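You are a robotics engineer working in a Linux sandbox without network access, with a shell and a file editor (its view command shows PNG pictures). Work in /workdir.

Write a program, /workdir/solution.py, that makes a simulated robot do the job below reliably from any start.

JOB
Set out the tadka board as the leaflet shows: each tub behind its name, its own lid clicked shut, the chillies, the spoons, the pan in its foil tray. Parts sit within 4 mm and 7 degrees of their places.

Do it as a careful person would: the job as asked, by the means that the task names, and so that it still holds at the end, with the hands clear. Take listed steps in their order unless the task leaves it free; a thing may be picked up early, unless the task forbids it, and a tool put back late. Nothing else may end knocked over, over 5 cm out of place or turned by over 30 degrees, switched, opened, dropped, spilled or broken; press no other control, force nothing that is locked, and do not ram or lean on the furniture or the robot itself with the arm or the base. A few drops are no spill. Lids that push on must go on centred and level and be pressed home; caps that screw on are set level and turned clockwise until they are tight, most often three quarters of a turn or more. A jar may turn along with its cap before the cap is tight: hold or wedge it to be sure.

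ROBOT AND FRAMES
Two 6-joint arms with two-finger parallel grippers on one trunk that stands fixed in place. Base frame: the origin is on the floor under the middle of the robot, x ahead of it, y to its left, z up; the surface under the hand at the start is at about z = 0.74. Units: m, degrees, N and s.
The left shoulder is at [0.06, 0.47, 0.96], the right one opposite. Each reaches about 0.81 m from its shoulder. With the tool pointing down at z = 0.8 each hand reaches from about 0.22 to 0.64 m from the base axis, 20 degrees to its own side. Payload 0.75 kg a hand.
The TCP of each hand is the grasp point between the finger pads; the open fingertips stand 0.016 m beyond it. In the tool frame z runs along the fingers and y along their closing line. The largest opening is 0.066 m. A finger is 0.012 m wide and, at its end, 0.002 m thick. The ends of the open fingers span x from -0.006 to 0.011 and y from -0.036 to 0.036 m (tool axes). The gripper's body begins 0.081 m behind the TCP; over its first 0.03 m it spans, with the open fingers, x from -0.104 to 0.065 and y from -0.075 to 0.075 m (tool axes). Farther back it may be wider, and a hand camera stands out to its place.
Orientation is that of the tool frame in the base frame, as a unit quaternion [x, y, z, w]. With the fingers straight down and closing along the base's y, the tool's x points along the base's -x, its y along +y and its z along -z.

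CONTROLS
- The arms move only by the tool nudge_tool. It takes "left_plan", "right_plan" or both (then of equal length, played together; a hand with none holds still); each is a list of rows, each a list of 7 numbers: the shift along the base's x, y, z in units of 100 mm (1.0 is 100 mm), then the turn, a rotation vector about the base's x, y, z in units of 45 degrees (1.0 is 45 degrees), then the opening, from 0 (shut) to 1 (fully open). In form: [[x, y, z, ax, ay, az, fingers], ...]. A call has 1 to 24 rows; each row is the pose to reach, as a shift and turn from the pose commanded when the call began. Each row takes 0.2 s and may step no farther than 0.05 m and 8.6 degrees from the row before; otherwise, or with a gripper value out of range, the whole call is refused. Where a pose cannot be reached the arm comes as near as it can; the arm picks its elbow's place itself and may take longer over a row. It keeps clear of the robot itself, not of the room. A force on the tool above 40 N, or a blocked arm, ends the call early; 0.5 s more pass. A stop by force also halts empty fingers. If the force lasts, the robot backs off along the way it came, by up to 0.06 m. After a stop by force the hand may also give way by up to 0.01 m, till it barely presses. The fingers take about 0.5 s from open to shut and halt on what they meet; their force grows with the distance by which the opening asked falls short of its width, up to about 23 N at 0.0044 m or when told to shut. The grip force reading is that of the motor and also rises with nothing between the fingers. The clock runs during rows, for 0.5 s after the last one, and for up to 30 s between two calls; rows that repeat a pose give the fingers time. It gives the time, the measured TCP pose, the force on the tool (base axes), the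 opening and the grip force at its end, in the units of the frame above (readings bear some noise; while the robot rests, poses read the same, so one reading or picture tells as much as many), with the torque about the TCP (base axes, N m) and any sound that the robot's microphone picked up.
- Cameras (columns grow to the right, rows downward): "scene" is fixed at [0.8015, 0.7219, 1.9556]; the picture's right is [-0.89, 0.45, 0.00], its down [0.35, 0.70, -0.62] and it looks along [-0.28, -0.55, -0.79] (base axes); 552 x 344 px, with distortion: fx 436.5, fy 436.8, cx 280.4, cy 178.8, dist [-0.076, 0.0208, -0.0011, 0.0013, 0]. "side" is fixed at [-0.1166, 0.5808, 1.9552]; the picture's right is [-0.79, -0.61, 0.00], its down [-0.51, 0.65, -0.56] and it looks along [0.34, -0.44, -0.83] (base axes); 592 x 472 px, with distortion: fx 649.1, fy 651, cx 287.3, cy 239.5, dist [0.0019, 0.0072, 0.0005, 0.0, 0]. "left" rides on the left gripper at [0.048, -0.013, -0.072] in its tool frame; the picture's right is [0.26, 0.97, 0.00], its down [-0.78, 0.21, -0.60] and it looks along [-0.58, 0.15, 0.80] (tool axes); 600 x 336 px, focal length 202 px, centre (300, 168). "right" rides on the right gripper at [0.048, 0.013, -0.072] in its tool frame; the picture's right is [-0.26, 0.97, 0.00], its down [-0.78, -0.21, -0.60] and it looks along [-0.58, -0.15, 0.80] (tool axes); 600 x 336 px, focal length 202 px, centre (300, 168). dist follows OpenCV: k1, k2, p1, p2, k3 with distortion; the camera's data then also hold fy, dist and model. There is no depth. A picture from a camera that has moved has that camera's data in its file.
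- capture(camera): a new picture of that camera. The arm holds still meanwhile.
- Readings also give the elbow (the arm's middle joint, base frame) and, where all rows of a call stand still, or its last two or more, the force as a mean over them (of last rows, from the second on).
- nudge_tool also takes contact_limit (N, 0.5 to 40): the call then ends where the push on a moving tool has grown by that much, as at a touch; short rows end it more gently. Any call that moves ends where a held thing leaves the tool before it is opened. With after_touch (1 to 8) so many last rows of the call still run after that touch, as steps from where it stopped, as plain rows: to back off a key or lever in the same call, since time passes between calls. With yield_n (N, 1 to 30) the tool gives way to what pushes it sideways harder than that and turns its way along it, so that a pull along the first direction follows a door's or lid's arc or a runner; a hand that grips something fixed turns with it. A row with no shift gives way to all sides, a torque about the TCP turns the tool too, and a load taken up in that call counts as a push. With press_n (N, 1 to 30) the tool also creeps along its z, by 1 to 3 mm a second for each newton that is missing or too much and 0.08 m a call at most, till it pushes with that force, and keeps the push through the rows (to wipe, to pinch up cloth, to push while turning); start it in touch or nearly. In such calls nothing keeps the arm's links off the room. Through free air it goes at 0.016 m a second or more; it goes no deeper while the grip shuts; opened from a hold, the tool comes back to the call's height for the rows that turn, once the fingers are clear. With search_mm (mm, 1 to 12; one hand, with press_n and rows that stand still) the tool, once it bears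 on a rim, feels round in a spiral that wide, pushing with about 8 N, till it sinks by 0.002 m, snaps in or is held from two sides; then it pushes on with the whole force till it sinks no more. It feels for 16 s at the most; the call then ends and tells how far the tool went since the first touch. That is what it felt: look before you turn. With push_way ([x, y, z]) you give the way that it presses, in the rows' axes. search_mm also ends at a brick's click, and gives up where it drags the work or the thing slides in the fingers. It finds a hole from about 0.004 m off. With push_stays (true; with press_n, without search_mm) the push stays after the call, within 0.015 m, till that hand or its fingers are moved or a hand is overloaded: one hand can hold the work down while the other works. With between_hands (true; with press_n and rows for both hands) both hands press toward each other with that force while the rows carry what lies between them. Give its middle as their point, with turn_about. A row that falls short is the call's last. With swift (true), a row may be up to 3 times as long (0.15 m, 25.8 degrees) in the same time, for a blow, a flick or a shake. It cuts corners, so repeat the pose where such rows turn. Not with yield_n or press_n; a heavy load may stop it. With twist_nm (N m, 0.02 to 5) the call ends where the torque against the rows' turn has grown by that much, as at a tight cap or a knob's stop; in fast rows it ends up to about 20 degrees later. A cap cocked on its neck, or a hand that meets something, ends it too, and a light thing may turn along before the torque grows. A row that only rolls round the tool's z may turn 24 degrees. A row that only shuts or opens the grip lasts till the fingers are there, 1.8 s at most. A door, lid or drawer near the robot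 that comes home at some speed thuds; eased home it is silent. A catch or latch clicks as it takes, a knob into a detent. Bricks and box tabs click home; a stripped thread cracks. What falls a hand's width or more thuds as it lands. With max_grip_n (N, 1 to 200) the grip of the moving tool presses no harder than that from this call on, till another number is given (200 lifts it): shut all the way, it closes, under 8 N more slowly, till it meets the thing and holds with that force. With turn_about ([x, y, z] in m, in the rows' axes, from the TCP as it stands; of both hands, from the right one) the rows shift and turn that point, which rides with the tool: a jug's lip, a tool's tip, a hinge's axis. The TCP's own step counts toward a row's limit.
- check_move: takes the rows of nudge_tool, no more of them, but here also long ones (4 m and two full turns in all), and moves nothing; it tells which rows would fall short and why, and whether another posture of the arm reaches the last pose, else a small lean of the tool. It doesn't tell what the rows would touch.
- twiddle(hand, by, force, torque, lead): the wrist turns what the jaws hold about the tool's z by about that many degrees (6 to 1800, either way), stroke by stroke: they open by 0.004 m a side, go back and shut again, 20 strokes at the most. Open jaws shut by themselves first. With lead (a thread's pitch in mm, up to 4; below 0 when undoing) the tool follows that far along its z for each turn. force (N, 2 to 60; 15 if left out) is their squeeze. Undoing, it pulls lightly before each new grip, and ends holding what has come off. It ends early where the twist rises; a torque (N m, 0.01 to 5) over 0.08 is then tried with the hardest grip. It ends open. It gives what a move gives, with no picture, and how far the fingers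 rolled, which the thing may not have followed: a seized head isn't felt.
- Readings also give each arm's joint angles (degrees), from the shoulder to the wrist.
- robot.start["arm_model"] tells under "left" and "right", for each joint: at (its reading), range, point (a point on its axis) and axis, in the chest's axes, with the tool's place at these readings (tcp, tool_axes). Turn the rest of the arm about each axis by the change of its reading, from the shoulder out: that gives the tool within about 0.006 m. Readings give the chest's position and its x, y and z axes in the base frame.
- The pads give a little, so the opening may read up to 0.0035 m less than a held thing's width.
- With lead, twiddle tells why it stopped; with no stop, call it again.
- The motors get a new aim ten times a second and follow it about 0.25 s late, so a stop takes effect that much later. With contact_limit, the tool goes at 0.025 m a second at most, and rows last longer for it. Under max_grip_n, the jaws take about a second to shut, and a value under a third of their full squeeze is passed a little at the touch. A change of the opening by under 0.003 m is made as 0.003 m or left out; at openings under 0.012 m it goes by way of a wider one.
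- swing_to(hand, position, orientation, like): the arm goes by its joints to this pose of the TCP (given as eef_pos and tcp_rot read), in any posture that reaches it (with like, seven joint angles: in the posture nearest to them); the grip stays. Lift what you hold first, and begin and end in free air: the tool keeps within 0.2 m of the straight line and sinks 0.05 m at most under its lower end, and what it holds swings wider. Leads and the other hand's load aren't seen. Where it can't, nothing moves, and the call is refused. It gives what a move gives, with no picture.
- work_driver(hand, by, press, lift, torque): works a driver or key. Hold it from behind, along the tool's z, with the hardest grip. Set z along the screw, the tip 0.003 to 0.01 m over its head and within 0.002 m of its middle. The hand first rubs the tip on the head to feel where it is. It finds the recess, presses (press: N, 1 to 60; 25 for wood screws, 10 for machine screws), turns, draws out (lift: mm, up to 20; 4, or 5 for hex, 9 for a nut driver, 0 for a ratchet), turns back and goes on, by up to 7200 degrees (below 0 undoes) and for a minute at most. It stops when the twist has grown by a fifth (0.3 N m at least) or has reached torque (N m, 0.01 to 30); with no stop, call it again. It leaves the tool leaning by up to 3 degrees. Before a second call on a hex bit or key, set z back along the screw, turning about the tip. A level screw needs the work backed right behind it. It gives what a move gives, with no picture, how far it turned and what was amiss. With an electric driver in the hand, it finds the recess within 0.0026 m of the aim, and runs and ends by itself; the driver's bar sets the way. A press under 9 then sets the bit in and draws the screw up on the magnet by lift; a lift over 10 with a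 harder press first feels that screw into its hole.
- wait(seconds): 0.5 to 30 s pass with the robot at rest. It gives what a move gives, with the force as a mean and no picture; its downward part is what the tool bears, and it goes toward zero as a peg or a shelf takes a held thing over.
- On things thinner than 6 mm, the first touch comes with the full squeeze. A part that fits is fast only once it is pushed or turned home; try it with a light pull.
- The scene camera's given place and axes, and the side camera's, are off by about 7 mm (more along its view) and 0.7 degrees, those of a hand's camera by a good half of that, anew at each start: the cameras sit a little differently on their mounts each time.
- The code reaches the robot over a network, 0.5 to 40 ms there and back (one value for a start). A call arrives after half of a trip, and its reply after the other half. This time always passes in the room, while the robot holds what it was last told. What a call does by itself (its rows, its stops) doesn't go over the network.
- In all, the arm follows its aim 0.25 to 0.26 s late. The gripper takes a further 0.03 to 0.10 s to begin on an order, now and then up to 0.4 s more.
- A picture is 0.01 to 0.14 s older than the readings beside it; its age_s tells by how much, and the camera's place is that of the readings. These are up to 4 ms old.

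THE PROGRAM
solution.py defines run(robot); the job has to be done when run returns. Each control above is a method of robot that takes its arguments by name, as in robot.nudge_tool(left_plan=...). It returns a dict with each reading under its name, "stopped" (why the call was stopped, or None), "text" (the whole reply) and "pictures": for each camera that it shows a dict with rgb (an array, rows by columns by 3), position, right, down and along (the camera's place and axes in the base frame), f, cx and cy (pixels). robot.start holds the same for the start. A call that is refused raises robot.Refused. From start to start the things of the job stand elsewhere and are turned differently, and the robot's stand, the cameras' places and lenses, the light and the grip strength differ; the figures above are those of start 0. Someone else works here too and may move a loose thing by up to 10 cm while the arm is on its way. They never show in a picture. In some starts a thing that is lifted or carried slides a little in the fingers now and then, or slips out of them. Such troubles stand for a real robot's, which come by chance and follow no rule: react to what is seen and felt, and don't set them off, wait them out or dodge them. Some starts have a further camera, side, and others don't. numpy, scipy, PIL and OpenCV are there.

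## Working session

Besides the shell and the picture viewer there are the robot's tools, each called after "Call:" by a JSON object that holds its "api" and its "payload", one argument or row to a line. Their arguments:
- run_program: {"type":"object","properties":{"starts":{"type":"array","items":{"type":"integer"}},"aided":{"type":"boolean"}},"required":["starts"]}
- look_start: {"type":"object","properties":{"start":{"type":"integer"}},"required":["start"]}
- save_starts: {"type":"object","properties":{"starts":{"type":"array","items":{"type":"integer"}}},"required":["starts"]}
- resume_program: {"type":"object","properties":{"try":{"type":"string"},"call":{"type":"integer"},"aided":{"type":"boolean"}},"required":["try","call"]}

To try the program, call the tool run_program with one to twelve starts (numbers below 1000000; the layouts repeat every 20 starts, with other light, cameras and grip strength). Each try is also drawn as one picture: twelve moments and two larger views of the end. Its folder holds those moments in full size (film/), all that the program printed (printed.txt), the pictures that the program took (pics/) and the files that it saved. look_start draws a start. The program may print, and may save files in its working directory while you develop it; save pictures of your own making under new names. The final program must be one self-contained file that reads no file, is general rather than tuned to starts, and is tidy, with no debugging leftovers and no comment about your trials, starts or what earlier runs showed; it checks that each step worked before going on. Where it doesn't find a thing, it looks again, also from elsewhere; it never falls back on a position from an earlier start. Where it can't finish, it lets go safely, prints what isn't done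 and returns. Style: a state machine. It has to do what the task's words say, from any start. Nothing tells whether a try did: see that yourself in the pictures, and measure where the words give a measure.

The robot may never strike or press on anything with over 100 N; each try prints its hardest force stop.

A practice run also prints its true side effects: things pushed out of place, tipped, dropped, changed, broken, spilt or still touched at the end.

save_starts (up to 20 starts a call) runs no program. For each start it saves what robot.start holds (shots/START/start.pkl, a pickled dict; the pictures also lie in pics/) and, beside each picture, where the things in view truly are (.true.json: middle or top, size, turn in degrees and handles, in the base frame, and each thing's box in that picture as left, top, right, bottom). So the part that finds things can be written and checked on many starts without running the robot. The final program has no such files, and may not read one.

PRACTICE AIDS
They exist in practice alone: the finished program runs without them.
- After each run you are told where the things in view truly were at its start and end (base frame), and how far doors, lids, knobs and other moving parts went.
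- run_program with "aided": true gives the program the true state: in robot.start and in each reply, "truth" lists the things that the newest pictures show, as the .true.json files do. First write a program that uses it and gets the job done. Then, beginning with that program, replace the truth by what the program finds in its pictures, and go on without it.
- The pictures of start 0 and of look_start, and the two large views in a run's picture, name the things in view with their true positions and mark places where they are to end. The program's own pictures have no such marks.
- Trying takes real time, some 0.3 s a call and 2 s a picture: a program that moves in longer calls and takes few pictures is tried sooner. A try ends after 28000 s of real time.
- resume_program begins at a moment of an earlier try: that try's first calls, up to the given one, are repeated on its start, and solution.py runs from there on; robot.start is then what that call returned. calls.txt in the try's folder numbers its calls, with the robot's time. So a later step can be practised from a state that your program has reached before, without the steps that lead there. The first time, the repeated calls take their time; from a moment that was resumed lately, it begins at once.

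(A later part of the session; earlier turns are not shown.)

View /workdir/view/sides0.png

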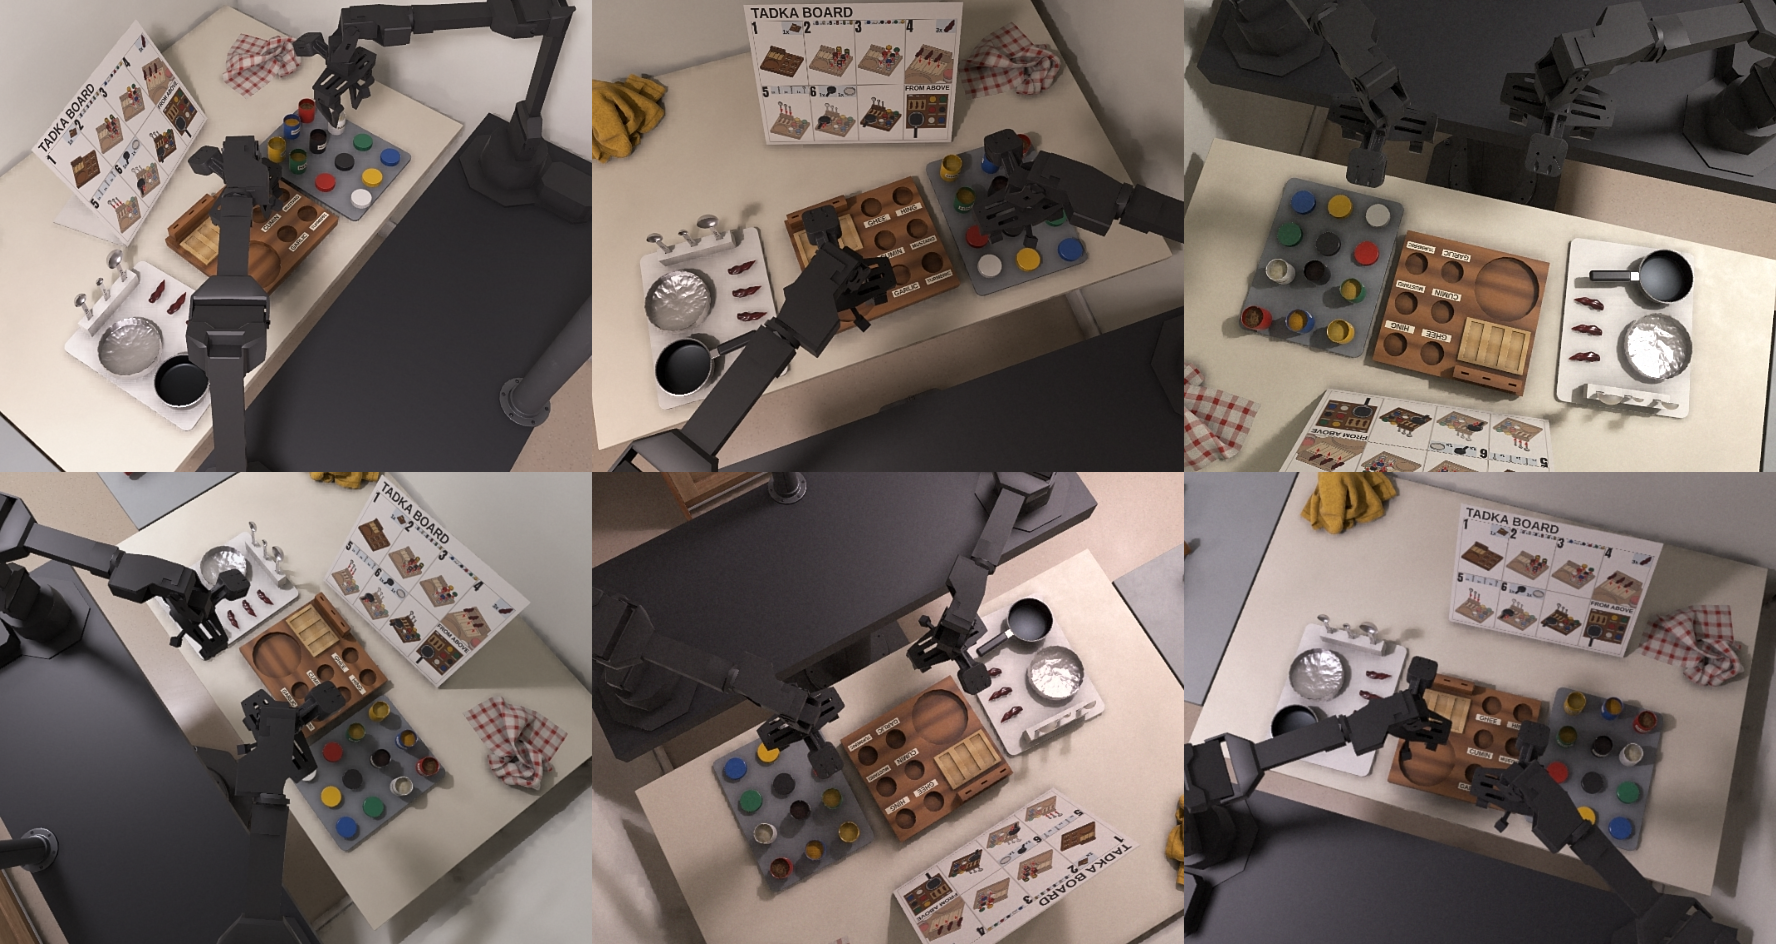

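View /workdir/view/sides6.png

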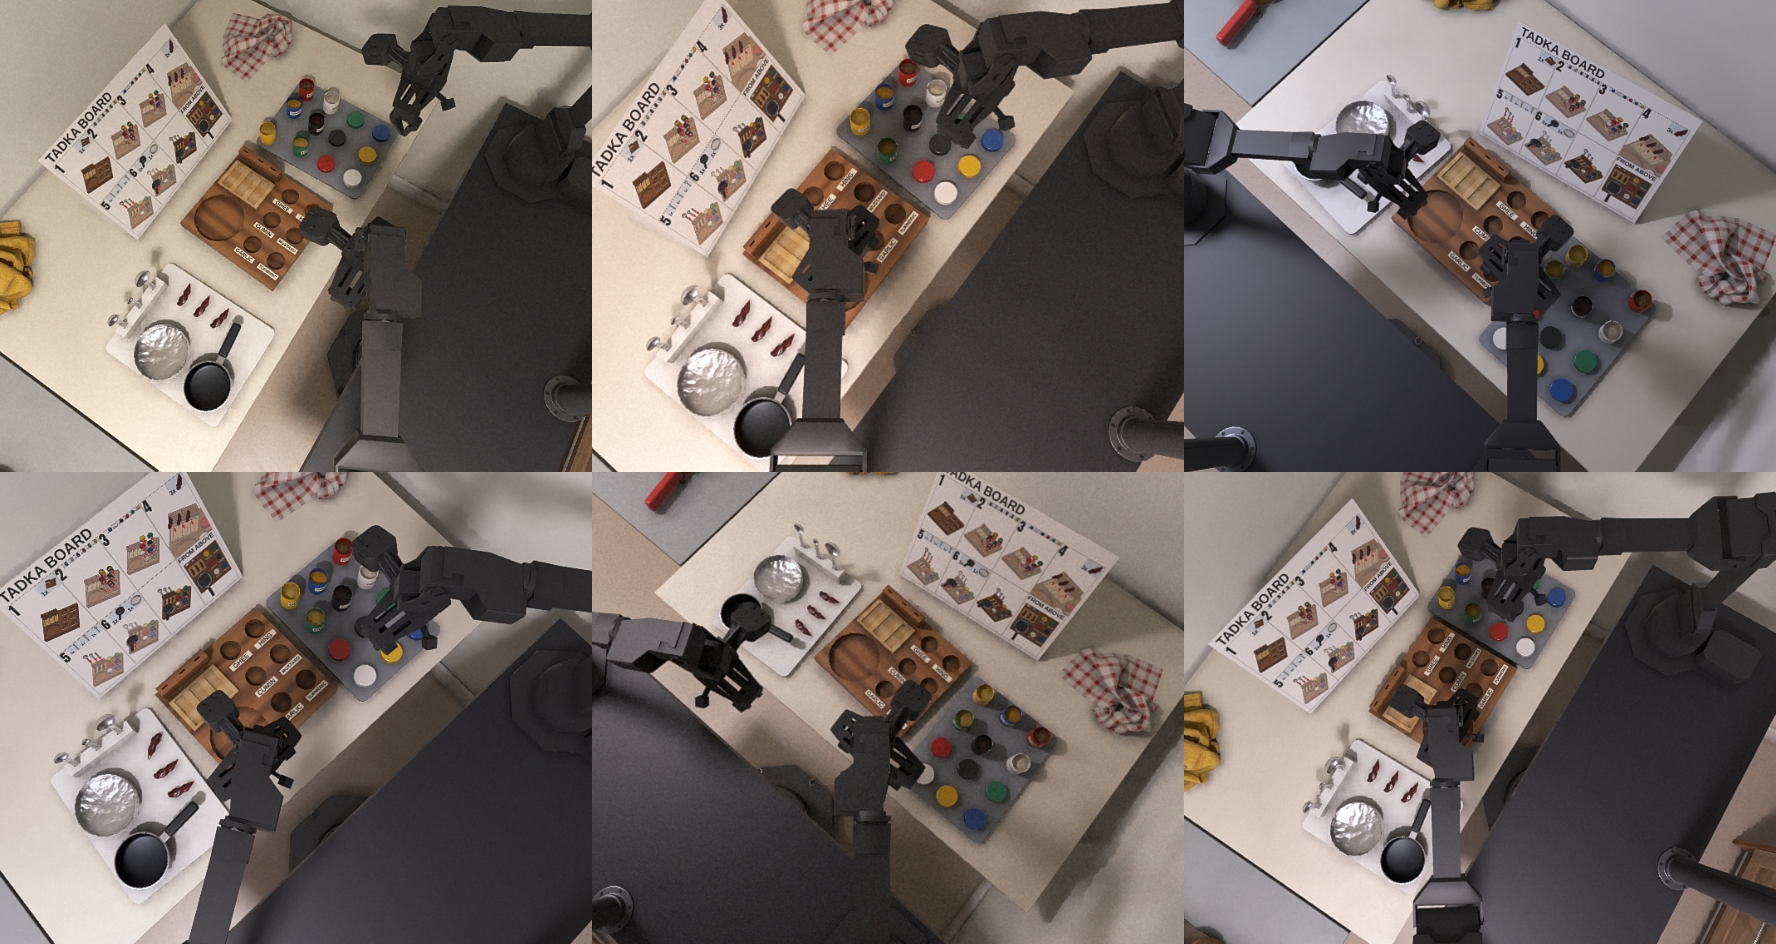

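View /workdir/view/sides12.png

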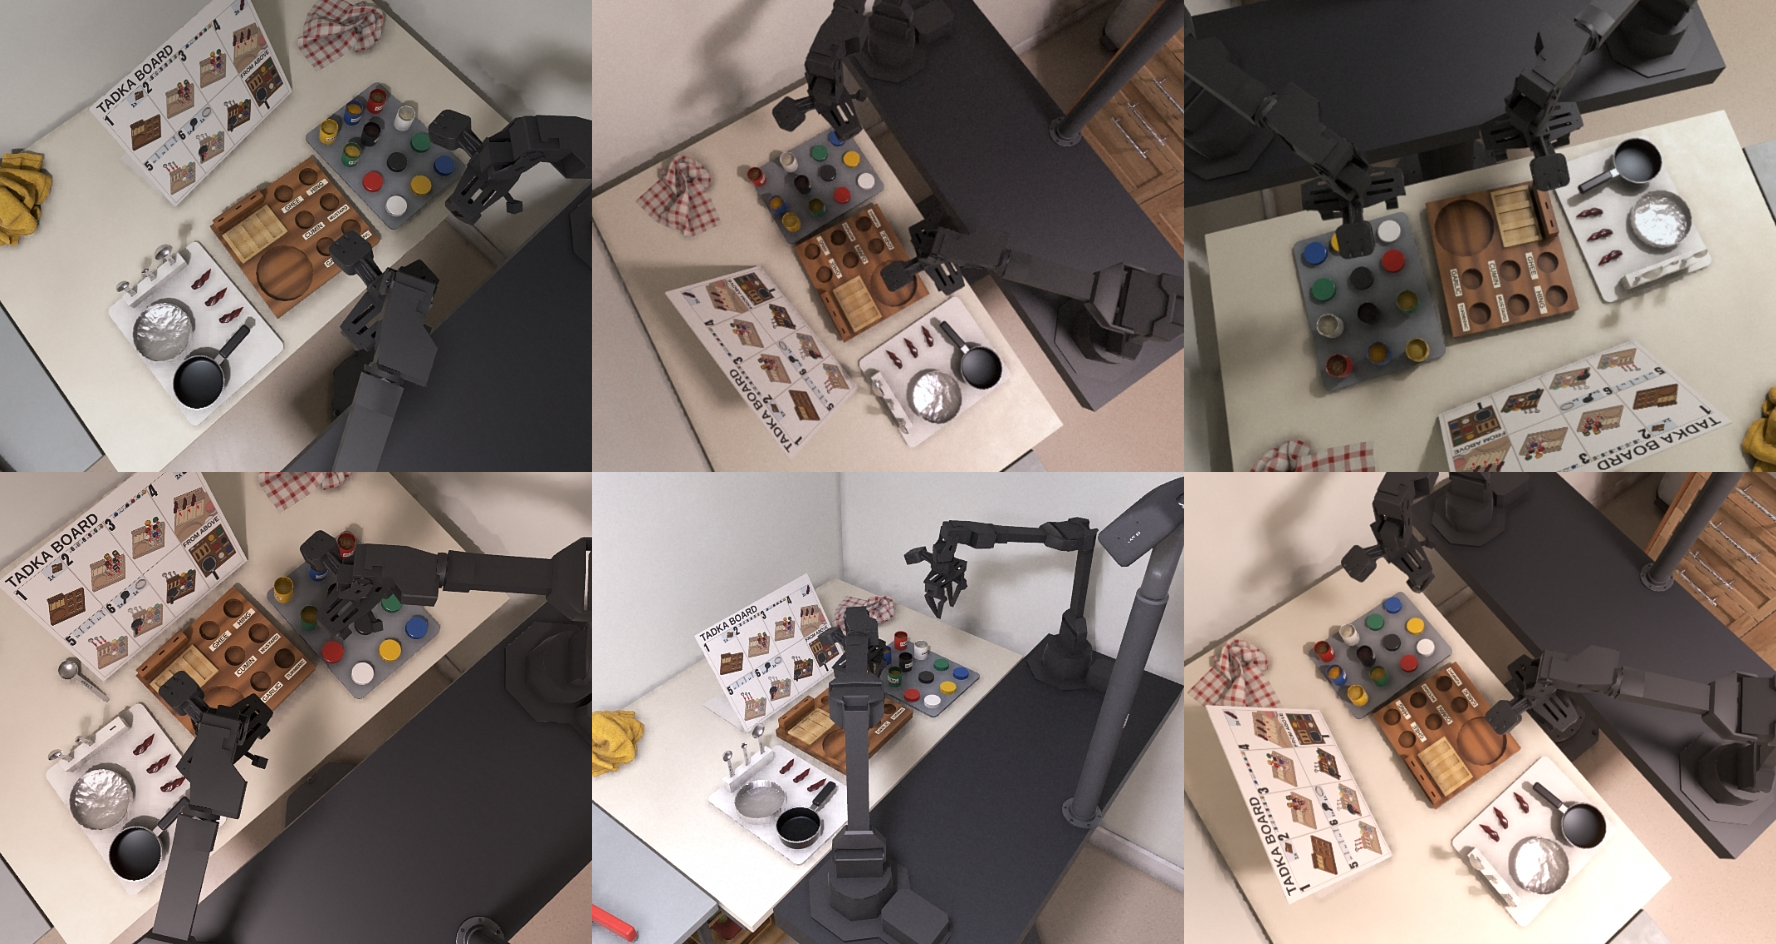

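```bash
cd /workdir; python3 - <<'E'
import json,glob
for s in range(20):
    th={}
    for f in glob.glob(f'/workdir/shots/{s}/pics/*.true.json'):
        for t in json.load(open(f))['things']:
            th[(t['name'],tuple(t['centre']))]=t
    for t in th.values():
        if t['tilt']>3 or (s in(15,) ) : print(s,{k:v for k,v in t.items() if k!='box'})
    print(s,len(th),[t['foot_top_z'] for t in th.values() if 'board' in t['name']], set(k for t in th.values() for k in t))
E
```

```text
0 16 [[0.74, 0.802]] {'size', 'name', 'handles', 'box', 'tilt', 'centre', 'yaw', 'foot_top_z'}
1 16 [[0.74, 0.802]] {'size', 'name', 'handles', 'box', 'tilt', 'centre', 'yaw', 'foot_top_z'}
2 16 [[0.74, 0.802]] {'size', 'name', 'handles', 'box', 'tilt', 'centre', 'yaw', 'foot_top_z'}
3 16 [[0.74, 0.802]] {'size', 'name', 'handles', 'box', 'tilt', 'centre', 'yaw', 'foot_top_z'}
4 16 [[0.74, 0.802]] {'size', 'name', 'handles', 'box', 'tilt', 'centre', 'yaw', 'foot_top_z'}
5 16 [[0.74, 0.802]] {'size', 'name', 'handles', 'box', 'tilt', 'centre', 'yaw', 'foot_top_z'}
6 16 [[0.74, 0.802]] {'size', 'name', 'handles', 'box', 'tilt', 'centre', 'yaw', 'foot_top_z'}
7 16 [[0.74, 0.802]] {'size', 'name', 'handles', 'box', 'tilt', 'centre', 'yaw', 'foot_top_z'}
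8 16 [[0.74, 0.802]] {'size', 'name', 'handles', 'box', 'tilt', 'centre', 'yaw', 'foot_top_z'}
9 16 [[0.74, 0.802]] {'size', 'name', 'handles', 'box', 'tilt', 'centre', 'yaw', 'foot_top_z'}
10 16 [[0.74, 0.802]] {'size', 'name', 'handles', 'box', 'tilt', 'centre', 'yaw', 'foot_top_z'}
11 16 [[0.74, 0.802]] {'size', 'name', 'handles', 'box', 'tilt', 'centre', 'yaw', 'foot_top_z'}
12 16 [[0.74, 0.802]] {'size', 'name', 'handles', 'box', 'tilt', 'centre', 'yaw', 'foot_top_z'}
13 16 [[0.74, 0.802]] {'size', 'name', 'handles', 'box', 'tilt', 'centre', 'yaw', 'foot_top_z'}
14 16 [[0.74, 0.802]] {'size', 'name', 'handles', 'box', 'tilt', 'centre', 'yaw', 'foot_top_z'}
15 {'name': 'tadka board', 'centre': [0.509, 0.029, 0.771], 'size': [0.29, 0.26, 0.062], 'yaw': -86.0, 'tilt': 0, 'foot_top_z': [0.74, 0.802]}
15 {'name': 'ghee tub', 'centre': [0.568, -0.183, 0.773], 'size': [0.042, 0.042, 0.048], 'yaw': 162.0, 'tilt': 0, 'foot_top_z': [0.749, 0.797]}
15 {'name': 'hing tub', 'centre': [0.482, -0.184, 0.773], 'size': [0.042, 0.042, 0.048], 'yaw': 76.0, 'tilt': 0, 'foot_top_z': [0.749, 0.797]}
15 {'name': 'cumin tub', 'centre': [0.557, -0.355, 0.773], 'size': [0.042, 0.042, 0.048], 'yaw': -90.0, 'tilt': 0, 'foot_top_z': [0.749, 0.797]}
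15 {'name': 'mustard tub', 'centre': [0.483, -0.262, 0.773], 'size': [0.042, 0.042, 0.048], 'yaw': 36.0, 'tilt': 0, 'foot_top_z': [0.749, 0.797]}
15 {'name': 'garlic tub', 'centre': [0.477, -0.355, 0.773], 'size': [0.042, 0.042, 0.048], 'yaw': -90.0, 'tilt': 0, 'foot_top_z': [0.749, 0.797]}
15 {'name': 'turmeric tub', 'centre': [0.557, -0.275, 0.773], 'size': [0.042, 0.042, 0.048], 'yaw': -90.0, 'tilt': 0, 'foot_top_z': [0.749, 0.797]}
15 {'name': 'large ghee spoon', 'centre': [0.694, 0.278, 0.743], 'size': [0.042, 0.015, 0.13], 'yaw': -78.0, 'tilt': 83, 'foot_top_z': [0.727, 0.759]}
15 {'name': 'medium cumin spoon', 'centre': [0.571, 0.388, 0.811], 'size': [0.029, 0.011, 0.117], 'yaw': -92.0, 'tilt': 2, 'foot_top_z': [0.753, 0.87]}
15 {'name': 'small hing spoon', 'centre': [0.567, 0.336, 0.806], 'size': [0.018, 0.007, 0.106], 'yaw': -92.0, 'tilt': 1, 'foot_top_z': [0.753, 0.859]}
15 {'name': 'foil drip tray', 'centre': [0.466, 0.396, 0.762], 'size': [0.122, 0.122, 0.027], 'yaw': -92.0, 'tilt': 0, 'foot_top_z': [0.749, 0.776]}
15 {'name': 'black tadka pan', 'centre': [0.338, 0.355, 0.77], 'size': [0.201, 0.106, 0.043], 'yaw': -84.0, 'tilt': 0, 'foot_top_z': [0.749, 0.792], 'handles': [[0.344, 0.297, 0.784]]}
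15 {'name': 'whole chilli', 'centre': [0.395, 0.263, 0.755], 'size': [0.06, 0.02, 0.012], 'yaw': -101.0, 'tilt': 0, 'foot_top_z': [0.749, 0.761]}
15 {'name': 'whole chilli', 'centre': [0.447, 0.261, 0.755], 'size': [0.06, 0.02, 0.012], 'yaw': -92.0, 'tilt': 0, 'foot_top_z': [0.749, 0.761]}
15 {'name': 'whole chilli', 'centre': [0.5, 0.259, 0.755], 'size': [0.06, 0.02, 0.012], 'yaw': -83.0, 'tilt': 0, 'foot_top_z': [0.749, 0.761]}
15 {'name': 'yellow lid', 'centre': [0.317, -0.275, 0.755], 'size': [0.048, 0.048, 0.013], 'yaw': 90.0, 'tilt': 0, 'foot_top_z': [0.749, 0.762]}
15 16 [[0.74, 0.802]] {'size', 'name', 'handles', 'box', 'tilt', 'centre', 'yaw', 'foot_top_z'}
16 16 [[0.74, 0.802]] {'size', 'name', 'handles', 'box', 'tilt', 'centre', 'yaw', 'foot_top_z'}
17 16 [[0.74, 0.802]] {'size', 'name', 'handles', 'box', 'tilt', 'centre', 'yaw', 'foot_top_z'}
18 16 [[0.74, 0.802]] {'size', 'name', 'handles', 'box', 'tilt', 'centre', 'yaw', 'foot_top_z'}
19 16 [[0.74, 0.802]] {'size', 'name', 'handles', 'box', 'tilt', 'centre', 'yaw', 'foot_top_z'}
```

Call:
{"api": "look_start", "payload": {
  "start": 15
}}

```text
time: 0.0
left_eef_pos: [0.331, 0.1225, 1.0357]
left_tcp_rot: [0.002, 1.0, 0.006, -0.005]
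left_contact_force: [0.2, 0.2, -0.5]
left_ft_torque: [0.02, 0.0, -0.02]
left_gripper_width: 0.0659
left_grip_force: 0.0
left_joint angles: [52.0, 16.9, 0.0, 72.1, 0.1, 92.0, 51.8]
left_elbow: [0.1491, 0.356, 1.2302]
right_eef_pos: [0.3751, -0.1809, 0.9957]
right_tcp_rot: [-0.002, 1.0, -0.005, -0.006]
right_contact_force: [0.1, 0.1, 0.3]
right_ft_torque: [-0.06, 0.04, 0.0]
right_gripper_width: 0.0659
right_grip_force: 0.1
right_joint angles: [42.5, 14.7, 0.0, 83.0, 0.1, 83.3, 42.2]
right_elbow: [0.1581, -0.3801, 1.2352]
chest position: [-0.0001, -0.0001, 0.96]
chest axes: [[1.0, 0.0, 0.0], [0.0, 1.0, 0.0], [0.0, 0.0, 1.0]]
pictures: runs/002_start15/pics/000_scene.png, runs/002_start15/pics/000_right.png, runs/002_start15/pics/000_left.png, runs/002_start15/pics/000_side.png
```

View /workdir/runs/002_start15/pics/000_side.png

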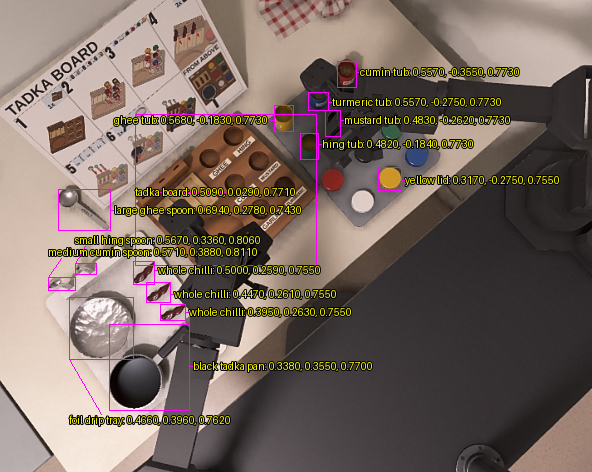

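```bash
cd /workdir; python3 -c "
import sys; sys.path.insert(0,'tools')
from mont import *
ims=[load(s)['pictures']['scene']['rgb'] for s in range(0,20)]
save('scenes',np.vstack([np.hstack(ims[i:i+4]) for i in range(0,20,4)]))
"; ls runs runs/*
```

```text
runs:
002_start15

runs/002_start15:
pics
```

View /workdir/view/scenes.png

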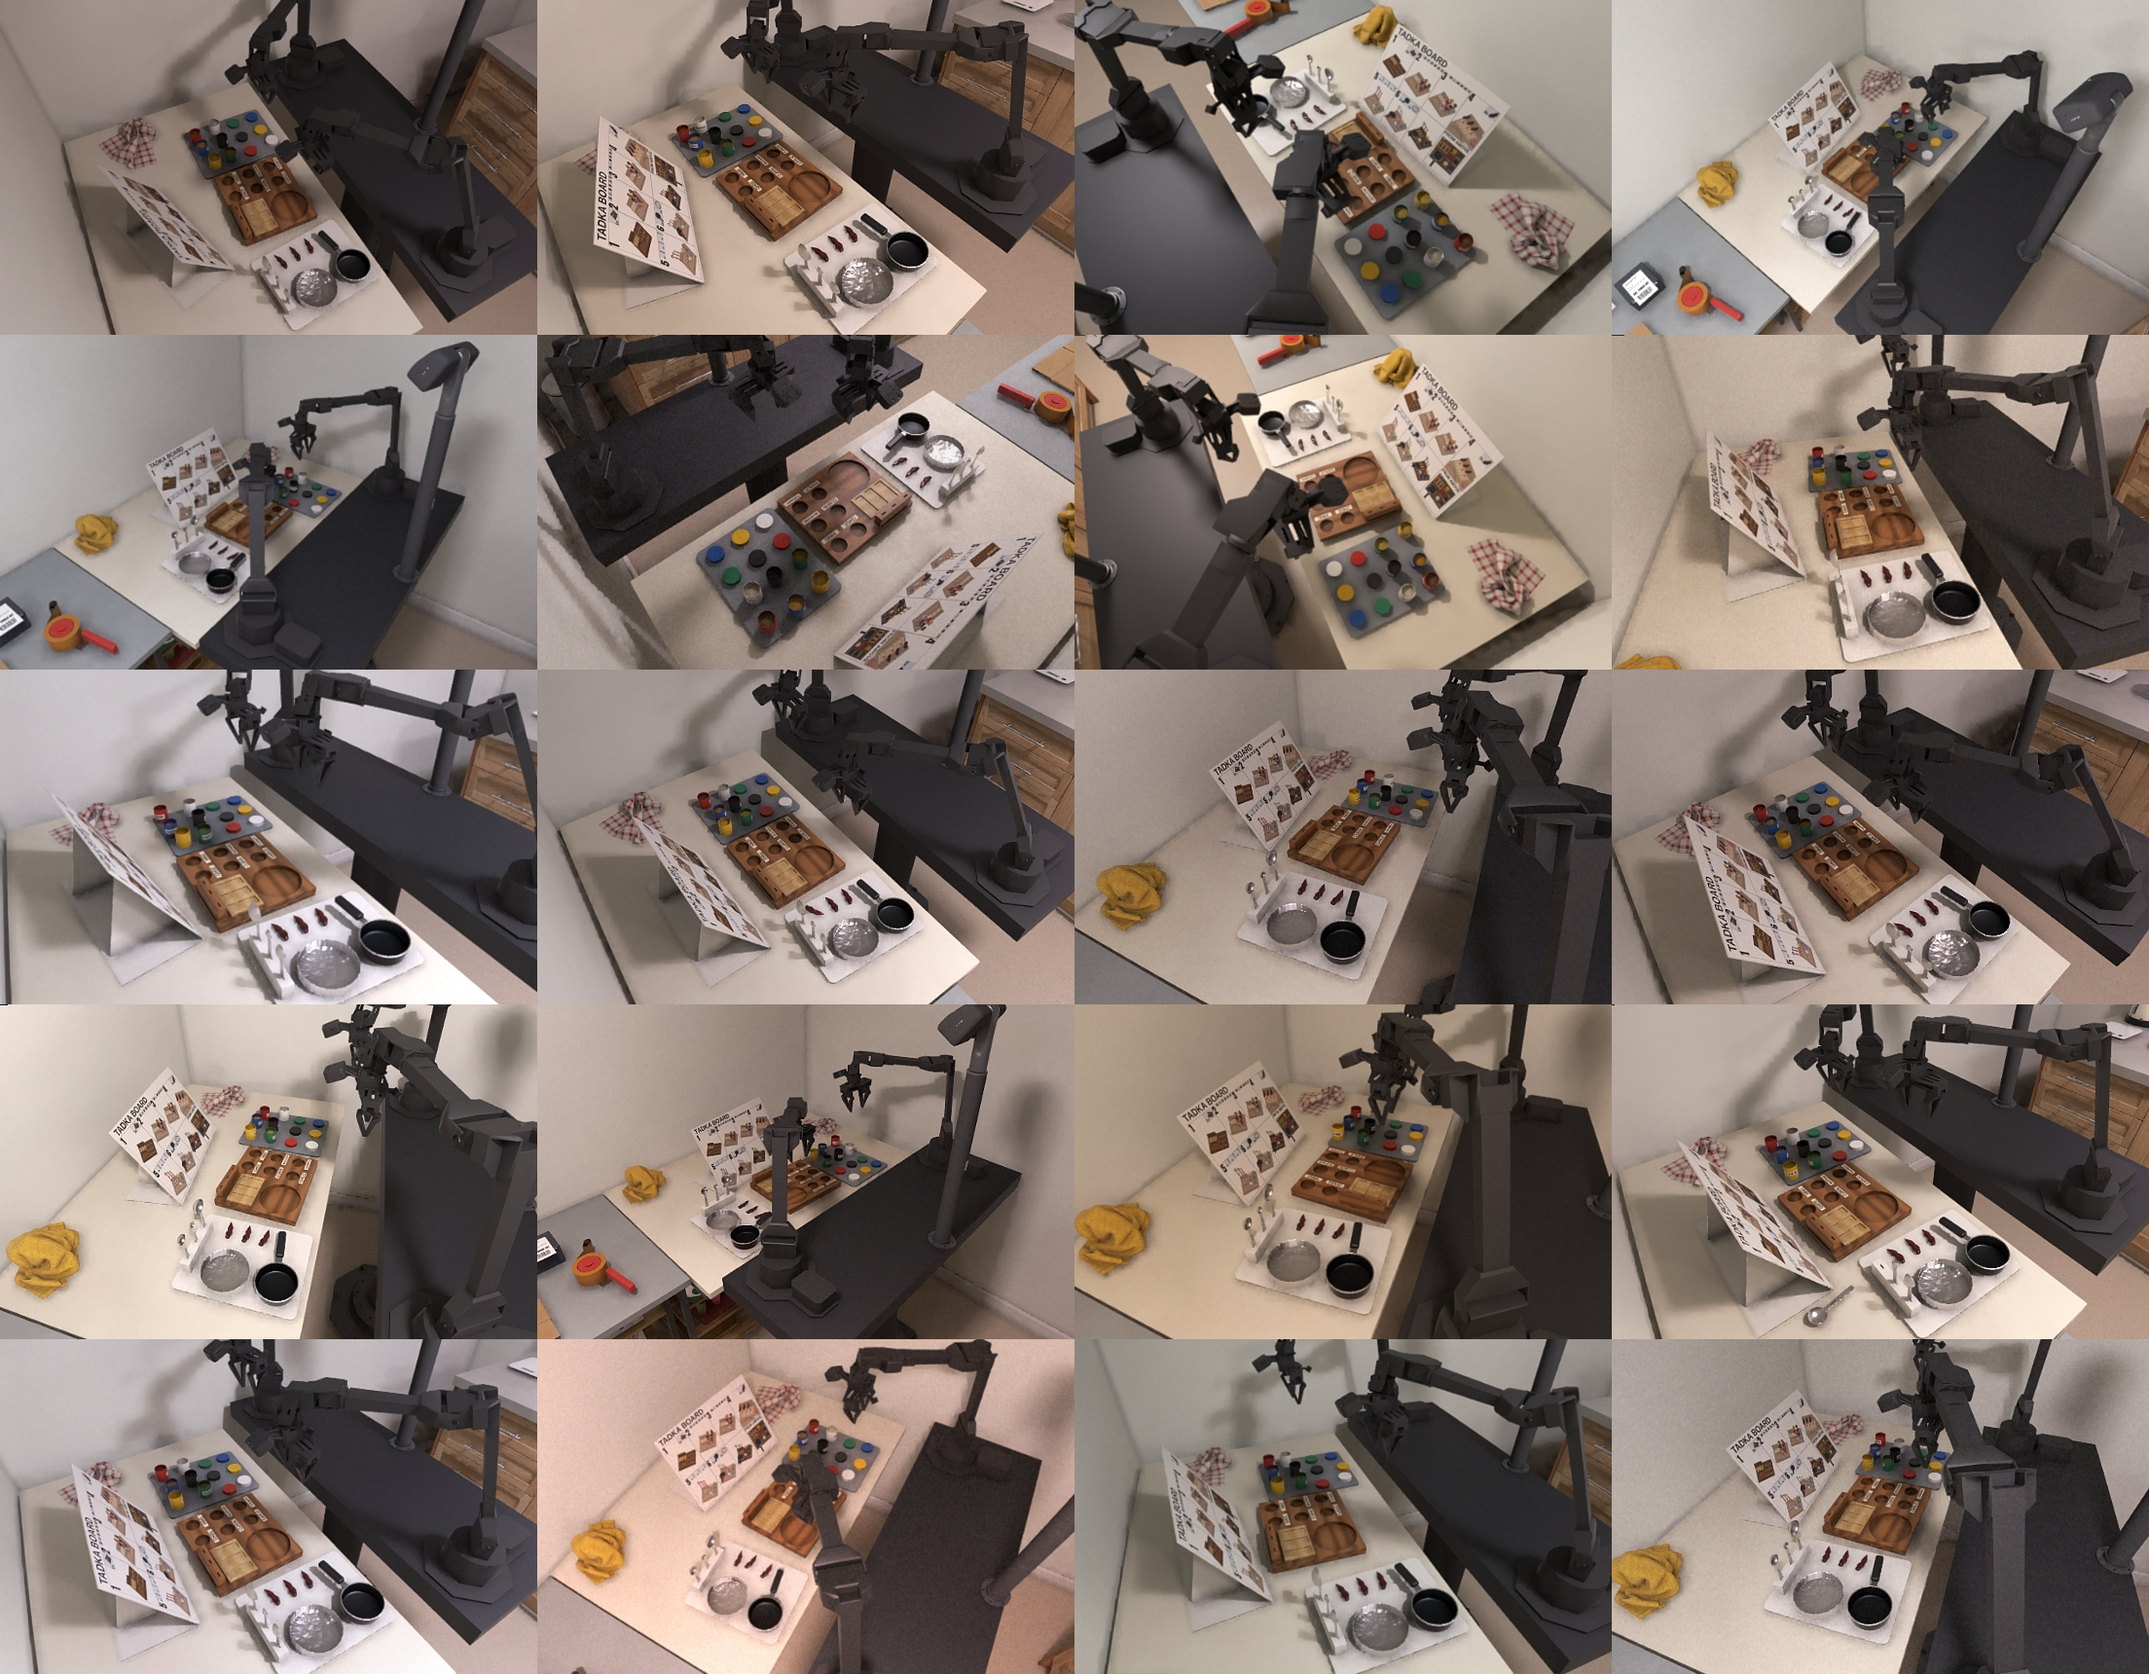

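```bash
cd /workdir; cat > solution.py <<'E'
import numpy as np, time, os, pickle, sys
from scipy.spatial.transform import Rotation as Rot

def tool_R(az, lean, roll=0):
    base = Rot.from_quat([0,1,0,0])
    return (Rot.from_euler('z',az,degrees=True)*Rot.from_euler('y',-lean,degrees=True)*base*Rot.from_euler('z',roll,degrees=True))

class A:
    def __init__(s,robot): s.r=robot; s.last=robot.start; s.n=0
    def pose(s,h): return np.array(s.last[h+'_eef_pos']),Rot.from_quat(s.last[h+'_tcp_rot'])
    def go(s,h,p,R,g=1.0):
        while True:
            p0,R0=s.pose(h); d=np.array(p)-p0; w=(R*R0.inv()).as_rotvec(degrees=True)
            n=int(max(1,np.ceil(np.linalg.norm(d)/0.03),np.ceil(np.linalg.norm(w)/8)))
            rows=[[*(d*10*k/n),*(w/45*k/n),g] for k in range(1,min(n,24)+1)]
            t=time.time()
            s.last=s.r.nudge_tool(**{h+'_plan':[[float(x) for x in r] for r in rows]})
            p1,R1=s.pose(h)
            print(h,'err',np.round((p1-p)*1000,1),np.round((R1*R.inv()).as_rotvec(degrees=True),1),s.last['stopped'],list(s.last['pictures']),s.last[h+'_contact_force'],s.last[h+'_joint angles'],'t',s.last['time'],round(time.time()-t,2))
            if n<=24: break
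    def cap(s,c):
        t=time.time(); r=s.r.capture(camera=c); print('cap',c,round(time.time()-t,2),r['time'] if 'time' in r else None); return r

def run(robot):
    a=A(robot)
    print(os.getcwd(), os.listdir('.'), sys.version, os.cpu_count(), dir(robot))
    print(robot.start.get('truth'))
    a.go('right',[0.40,-0.35,1.0],tool_R(20,0))
    print(a.last['text'])
    r=a.cap('right'); print(r['text'], r.keys(), r.get('truth'))
    a.go('left',[0.45,0.05,0.92],tool_R(-40,0)); a.cap('left')
    a.go('left',[0.56,0.10,0.98],tool_R(-20,30)); a.cap('left')
    a.go('left',[0.62,0.05,0.95],tool_R(-20,35)); a.cap('left')
    a.go('left',[0.45,0.30,1.0],tool_R(-20,0)); a.cap('left')
    a.go('right',[0.56,-0.15,0.98],tool_R(20,30)); a.cap('right')
    a.go('right',[0.62,-0.12,0.93],tool_R(20,35)); a.cap('right')
    a.cap('scene'); a.cap('side')
    print(robot.check_move(right_plan=[[3,0,0,0,0,0,1]]))
E
```

```text
(no output)
```

Call:
{"api": "run_program", "payload": {
  "starts": [0],
  "aided": true
}}

```text
start 0: the program ran to its end; ended at 12 s after 17 calls; force stops 0; side effects: none; picture: runs/003_start0/film.png
truly, at the start (base frame, m): tadka board middle [0.444, -0.033, 0.771], turned -92.0 degrees; ghee tub middle [0.54, -0.243, 0.773], turned -62.0 degrees; hing tub middle [0.477, -0.245, 0.773], turned -90.0 degrees; cumin tub middle [0.56, -0.391, 0.773], turned 8.0 degrees; mustard tub middle [0.477, -0.325, 0.773], turned -90.0 degrees; garlic tub middle [0.477, -0.405, 0.773], turned -90.0 degrees; turmeric tub middle [0.557, -0.325, 0.773], turned -90.0 degrees; large ghee spoon middle [0.573, 0.24, 0.818], turned -85.0 degrees; medium cumin spoon middle [0.561, 0.344, 0.811], turned -85.0 degrees; small hing spoon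 middle [0.563, 0.292, 0.806], turned -85.0 degrees; foil drip tray middle [0.455, 0.338, 0.762], turned -85.0 degrees; black tadka pan middle [0.333, 0.282, 0.77], turned -77.0 degrees; whole chilli middle [0.401, 0.198, 0.755], turned -94.0 degrees; whole chilli middle [0.453, 0.203, 0.755], turned -85.0 degrees; whole chilli middle [0.505, 0.207, 0.755], turned -76.0 degrees; yellow lid middle [0.317, -0.325, 0.755], turned 90.0 degrees
truly, at the end (base frame, m): tadka board middle [0.444, -0.033, 0.771], turned -92.0 degrees; ghee tub middle [0.54, -0.243, 0.773], turned -62.0 degrees; hing tub middle [0.477, -0.245, 0.773], turned -90.0 degrees; cumin tub middle [0.56, -0.391, 0.773], turned 8.0 degrees; mustard tub middle [0.477, -0.325, 0.773], turned -90.0 degrees; garlic tub middle [0.477, -0.405, 0.773], turned -90.0 degrees; turmeric tub middle [0.557, -0.325, 0.773], turned -90.0 degrees; large ghee spoon middle [0.573, 0.24, 0.818], turned -85.0 degrees; medium cumin spoon middle [0.561, 0.344, 0.811], turned -85.0 degrees; small hing spoon middle [0.563, 0.292, 0.806], turned -85.0 degrees; foil drip tray middle [0.455, 0.338, 0.762], turned -85.0 degrees; black tadka pan middle [0.333, 0.282, 0.77], turned -77.0 degrees; whole chilli middle [0.401, 0.198, 0.755], turned -94.0 degrees; whole chilli middle [0.453, 0.203, 0.755], turned -85.0 degrees; whole chilli middle [0.505, 0.207, 0.755], turned -76.0 degrees; yellow lid middle [0.317, -0.325, 0.755], turned 90.0 degrees
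: 'row 1 (row 1: the arm is stretched; short by 0.254 m and 0.0 degrees; no clear posture reaches the last pose from here)', 'truth': [{'name': 'tadka board', 'centre': [0.444, -0.033, 0.771], 'size': [0.29, 0.26, 0.062], 'yaw': -92.0, 'tilt': 0, 'foot_top_z': [0.74, 0.802]}, {'name': 'ghee tub', 'centre': [0.54, -0.243, 0.773], 'size': [0.042, 0.042, 0.048], 'yaw': -62.0, 'tilt': 0, 'foot_top_z': [0.749, 0.797]}, {'name': 'hing tub', 'centre': [0.477, -0.245, 0.773], 'size': [0.042, 0.042, 0.048], 'yaw': -90.0, 'tilt': 0, 'foot_top_z': [0.749, 0.797]}, {'name': 'cumin tub', 'centre': [0.56, -0.391, 0.773], 'size': [0.042, 0.042, 0.048], 'yaw': 8.0, 'tilt': 0, 'foot_top_z': [0.749, 0.797]}, {'name': 'mustard tub', 'centre': [0.477, -0.325, 0.773], 'size': [0.042, 0.042, 0.048], 'yaw': -90.0, 'tilt': 0, 'foot_top_z': [0.749, 0.797]}, {'name': 'garlic tub', 'centre': [0.477, -0.405, 0.773], 'size': [0.042, 0.042, 0.048], 'yaw': -90.0, 'tilt': 0, 'foot_top_z': [0.749, 0.797]}, {'name': 'turmeric tub', 'centre': [0.557, -0.325, 0.773], 'size': [0.042, 0.042, 0.048], 'yaw': -90.0, 'tilt': 0, 'foot_top_z': [0.749, 0.797]}, {'name': 'large ghee spoon', 'centre': [0.573, 0.24, 0.818], 'size': [0.042, 0.015, 0.13], 'yaw': -85.0, 'tilt': 2, 'foot_top_z': [0.752, 0.883]}, {'name': 'medium cumin spoon', 'centre': [0.561, 0.344, 0.811], 'size': [0.029, 0.011, 0.117], 'yaw': -85.0, 'tilt': 2, 'foot_top_z': [0.753, 0.87]}, {'name': 'small hing spoon', 'centre': [0.563, 0.292, 0.806], 'size': [0.018, 0.007, 0.106], 'yaw': -85.0, 'tilt': 1, 'foot_top_z': [0.753, 0.859]}, {'name': 'foil drip tray', 'centre': [0.455, 0.338, 0.762], 'size': [0.122, 0.122, 0.027], 'yaw': -85.0, 'tilt': 0, 'foot_top_z': [0.749, 0.776]}, {'name': 'black tadka pan', 'centre': [0.333, 0.282, 0.77], 'size': [0.201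, 0.106, 0.043], 'yaw': -77.0, 'tilt': 0, 'foot_top_z': [0.749, 0.792], 'handles': [[0.346, 0.226, 0.784]]}, {'name': 'whole chilli', 'centre': [0.401, 0.198, 0.755], 'size': [0.06, 0.02, 0.012], 'yaw': -94.0, 'tilt': 0, 'foot_top_z': [0.749, 0.761]}, {'name': 'whole chilli', 'centre': [0.453, 0.203, 0.755], 'size': [0.06, 0.02, 0.012], 'yaw': -85.0, 'tilt': 0, 'foot_top_z': [0.749, 0.761]}, {'name': 'whole chilli', 'centre': [0.505, 0.207, 0.755], 'size': [0.06, 0.02, 0.012], 'yaw': -76.0, 'tilt': 0, 'foot_top_z': [0.749, 0.761]}, {'name': 'yellow lid', 'centre': [0.317, -0.325, 0.755], 'size': [0.048, 0.048, 0.013], 'yaw': 90.0, 'tilt': 0, 'foot_top_z': [0.749, 0.762]}], 'pictures': {}}
```

```bash
cd /workdir; ls -R runs/003_start0; cut -c1-330 runs/003_start0/printed.txt; cat runs/003_start0/calls.txt | cut -c1-200
```

```text
runs/003_start0:
calls.txt
film
film.png
pics
printed.txt
solution.py

runs/003_start0/film:
00_0s.png
01_0s.png
02_6s.png
03_6s.png
04_6s.png
05_12s.png
06_12s.png
07_12s.png
08_12s.png
09_12s.png
10_12s.png
11_12s.png

runs/003_start0/pics:
000_left.json
000_left.png
000_right.json
000_right.png
000_scene.json
000_scene.png
000_side.json
000_side.png
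002_right.json
002_right.png
004_left.json
004_left.png
006_left.json
006_left.png
009_left.json
009_left.png
011_left.json
011_left.png
013_right.json
013_right.png
016_right.json
016_right.png
017_scene.json
017_scene.png
018_side.json
018_side.png
/workdir/runs/003_start0 ['.link', 'solution.py', 'printed.txt', 'pics'] 3.13.15 (main, Aug  5 2026, 12:25:43) [GCC 15.3.0] 2 ['Refused', '__class__', '__delattr__', '__dict__', '__dir__', '__doc__', '__eq__', '__firstlineno__', '__format__', '__ge__', '__getattr__', '__getattribute__', '__getstate__', '__gt__', '__hash__', '__i
[{'name': 'tadka board', 'centre': [0.444, -0.033, 0.771], 'size': [0.29, 0.26, 0.062], 'yaw': -92.0, 'tilt': 0, 'foot_top_z': [0.74, 0.802]}, {'name': 'ghee tub', 'centre': [0.54, -0.243, 0.773], 'size': [0.042, 0.042, 0.048], 'yaw': -62.0, 'tilt': 0, 'foot_top_z': [0.749, 0.797]}, {'name': 'hing tub', 'centre': [0.477, -0.245,
right err [ 0.7 -0.9 -2. ] [ 0.2  0.7 -0.3] None [] [4.2, 1.0, 1.0] [19.0, 1.9, 0.0, 99.7, 0.4, 79.1, -0.8] t 1.6 0.88
time: 1.6
left_eef_pos: [0.3431, 0.08, 0.9948]
left_tcp_rot: [0.002, 1.0, 0.008, -0.005]
left_contact_force: [-1.5, 0.7, 0.0]
left_ft_torque: [-0.05, -0.04, -0.01]
left_gripper_width: 0.0661
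left_grip_force: 0.1
left_joint angles: [54.1, 26.2, 0.0, 65.4, 0.0, 89.5, 53.8]
left_elbow: [0.1691, 0.32, 1.2029]
right_eef_pos: [0.4007, -0.3509, 0.998]
right_tcp_rot: [-0.171, 0.985, 0.003, -0.006]
right_contact_force: [4.2, 1.0, 1.0]
right_ft_torque: [-0.08, 0.1, 0.02]
right_gripper_width: 0.0661
right_grip_force: 0.1
right_joint angles: [19.0, 1.9, 0.0, 99.7, 0.4, 79.1, -0.8]
right_elbow: [0.126, -0.447, 1.2579]
right joints allow a turn about the tool's z of: [170.0, -170.0]
chest position: [0.0, 0.0002, 0.9599]
chest axes: [[1.0, 0.0, 0.0], [0.0, 1.0, 0.0], [0.0, 0.0, 1.0]]
cap right 0.57 None
taken dict_keys(['stopped', 'text', 'taken', 'truth', 'pictures']) [{'name': 'tadka board', 'centre': [0.444, -0.033, 0.771], 'size': [0.29, 0.26, 0.062], 'yaw': -92.0, 'tilt': 0, 'foot_top_z': [0.74, 0.802]}, {'name': 'ghee tub', 'centre': [0.54, -0.243, 0.773], 'size': [0.042, 0.042, 0.048], 'yaw': -62.0, 'tilt': 0, 'foot_top_
left err [0.4 1.4 1. ] [-0.3  1.   0.2] None [] [-4.5, 5.3, -1.4] [46.7, 53.0, 0.0, 31.7, 0.9, 95.8, 6.9] t 3.1 0.8
cap left 0.43 None
left err [ -2.   -2.2 -16.8] [ 1.2  1.2 -0.4] None [] [6.8, -5.4, 0.5] [39.9, 38.2, 0.0, 55.6, -11.2, 59.8, 22.7] t 4.6 0.91
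cap left 0.43 None
left err [-3.7  5.2 13.8] [-0.9 -0.9 -0. ] None [] [-3.9, 3.5, 0.9] [39.9, 59.3, 0.0, 18.7, -12.2, 67.9, 21.2] t 5.8 0.75
cap left 0.51 None
left err [ 1.7 -2.3  2.3] [-0.1  0.1  0.2] None [] [4.4, -1.9, 1.1] [23.7, 14.0, 0.0, 82.6, 0.1, 83.5, 3.8] t 8.3 1.61
cap left 0.49 None
right err [-7.7 -1.4 -0.8] [-0.5  0.3  0. ] None [] [-4.0, -2.6, -0.4] [35.7, 28.2, 0.0, 70.1, -10.0, 53.6, 19.5] t 10.7 1.42
cap right 0.39 None
right err [ 1.7 -1.2 -3.1] [ 0.2  0.3 -0.1] None [] [-5.8, -3.1, -0.9] [34.2, 44.5, 0.0, 53.3, -10.6, 48.7, 19.1] t 11.8 0.77
cap right 0.46 None
cap scene 0.41 None
cap side 0.53 None
{'stopped': None, 'text': 'right hand would fall short: row 1 (row 1: the arm is stretched; short by 0.254 m and 0.0 degrees; no clear posture reaches the last pose from here)', 'right hand would fall short': 'row 1 (row 1: the arm is stretched; short by 0.254 m and 0.0 degrees; no clear posture reaches the last pose from here)'
1 1.6 s nudge_tool
2 1.6 s capture
3 3.1 s nudge_tool
4 3.1 s capture
5 4.6 s nudge_tool
6 4.6 s capture
7 5.8 s nudge_tool
8 5.8 s capture
9 8.3 s nudge_tool
10 8.4 s capture
11 10.7 s nudge_tool
12 10.7 s capture
13 11.8 s nudge_tool
14 11.8 s capture
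15 11.8 s capture
16 11.8 s capture
17 11.8 s check_move
```

```bash
cd /workdir; cat > tools/sheet.py <<'E'
import sys,cv2,numpy as np
# usage: sheet.py out scale cols [r] files...
out,k,cols=sys.argv[1],float(sys.argv[2]),int(sys.argv[3]); fs=sys.argv[4:]
rot=False
if fs[0]=='r': rot=True; fs=fs[1:]
ims=[]
for f in fs:
    im=cv2.imread(f)
    if rot: im=im[::-1,::-1].copy()
    im=cv2.resize(im,None,fx=k,fy=k,interpolation=cv2.INTER_CUBIC if k>1 else cv2.INTER_AREA)
    cv2.putText(im,f.split('/')[-1][:-4],(3,14),0,0.5,(0,255,255),1)
    ims.append(im)
H=max(i.shape[0] for i in ims);W=max(i.shape[1] for i in ims)
ims=[cv2.copyMakeBorder(i,0,H-i.shape[0],0,W-i.shape[1],0) for i in ims]
while len(ims)%cols: ims.append(np.zeros_like(ims[0]))
cv2.imwrite('/workdir/view/'+out+'.png',np.vstack([np.hstack(ims[i:i+cols]) for i in range(0,len(ims),cols)]))
E
cd runs/003_start0/pics; python3 /workdir/tools/sheet.py a 1.5 2 r 004_left.png 006_left.png 009_left.png 011_left.png 013_right.png 016_right.png
```

```text
(no output)
```

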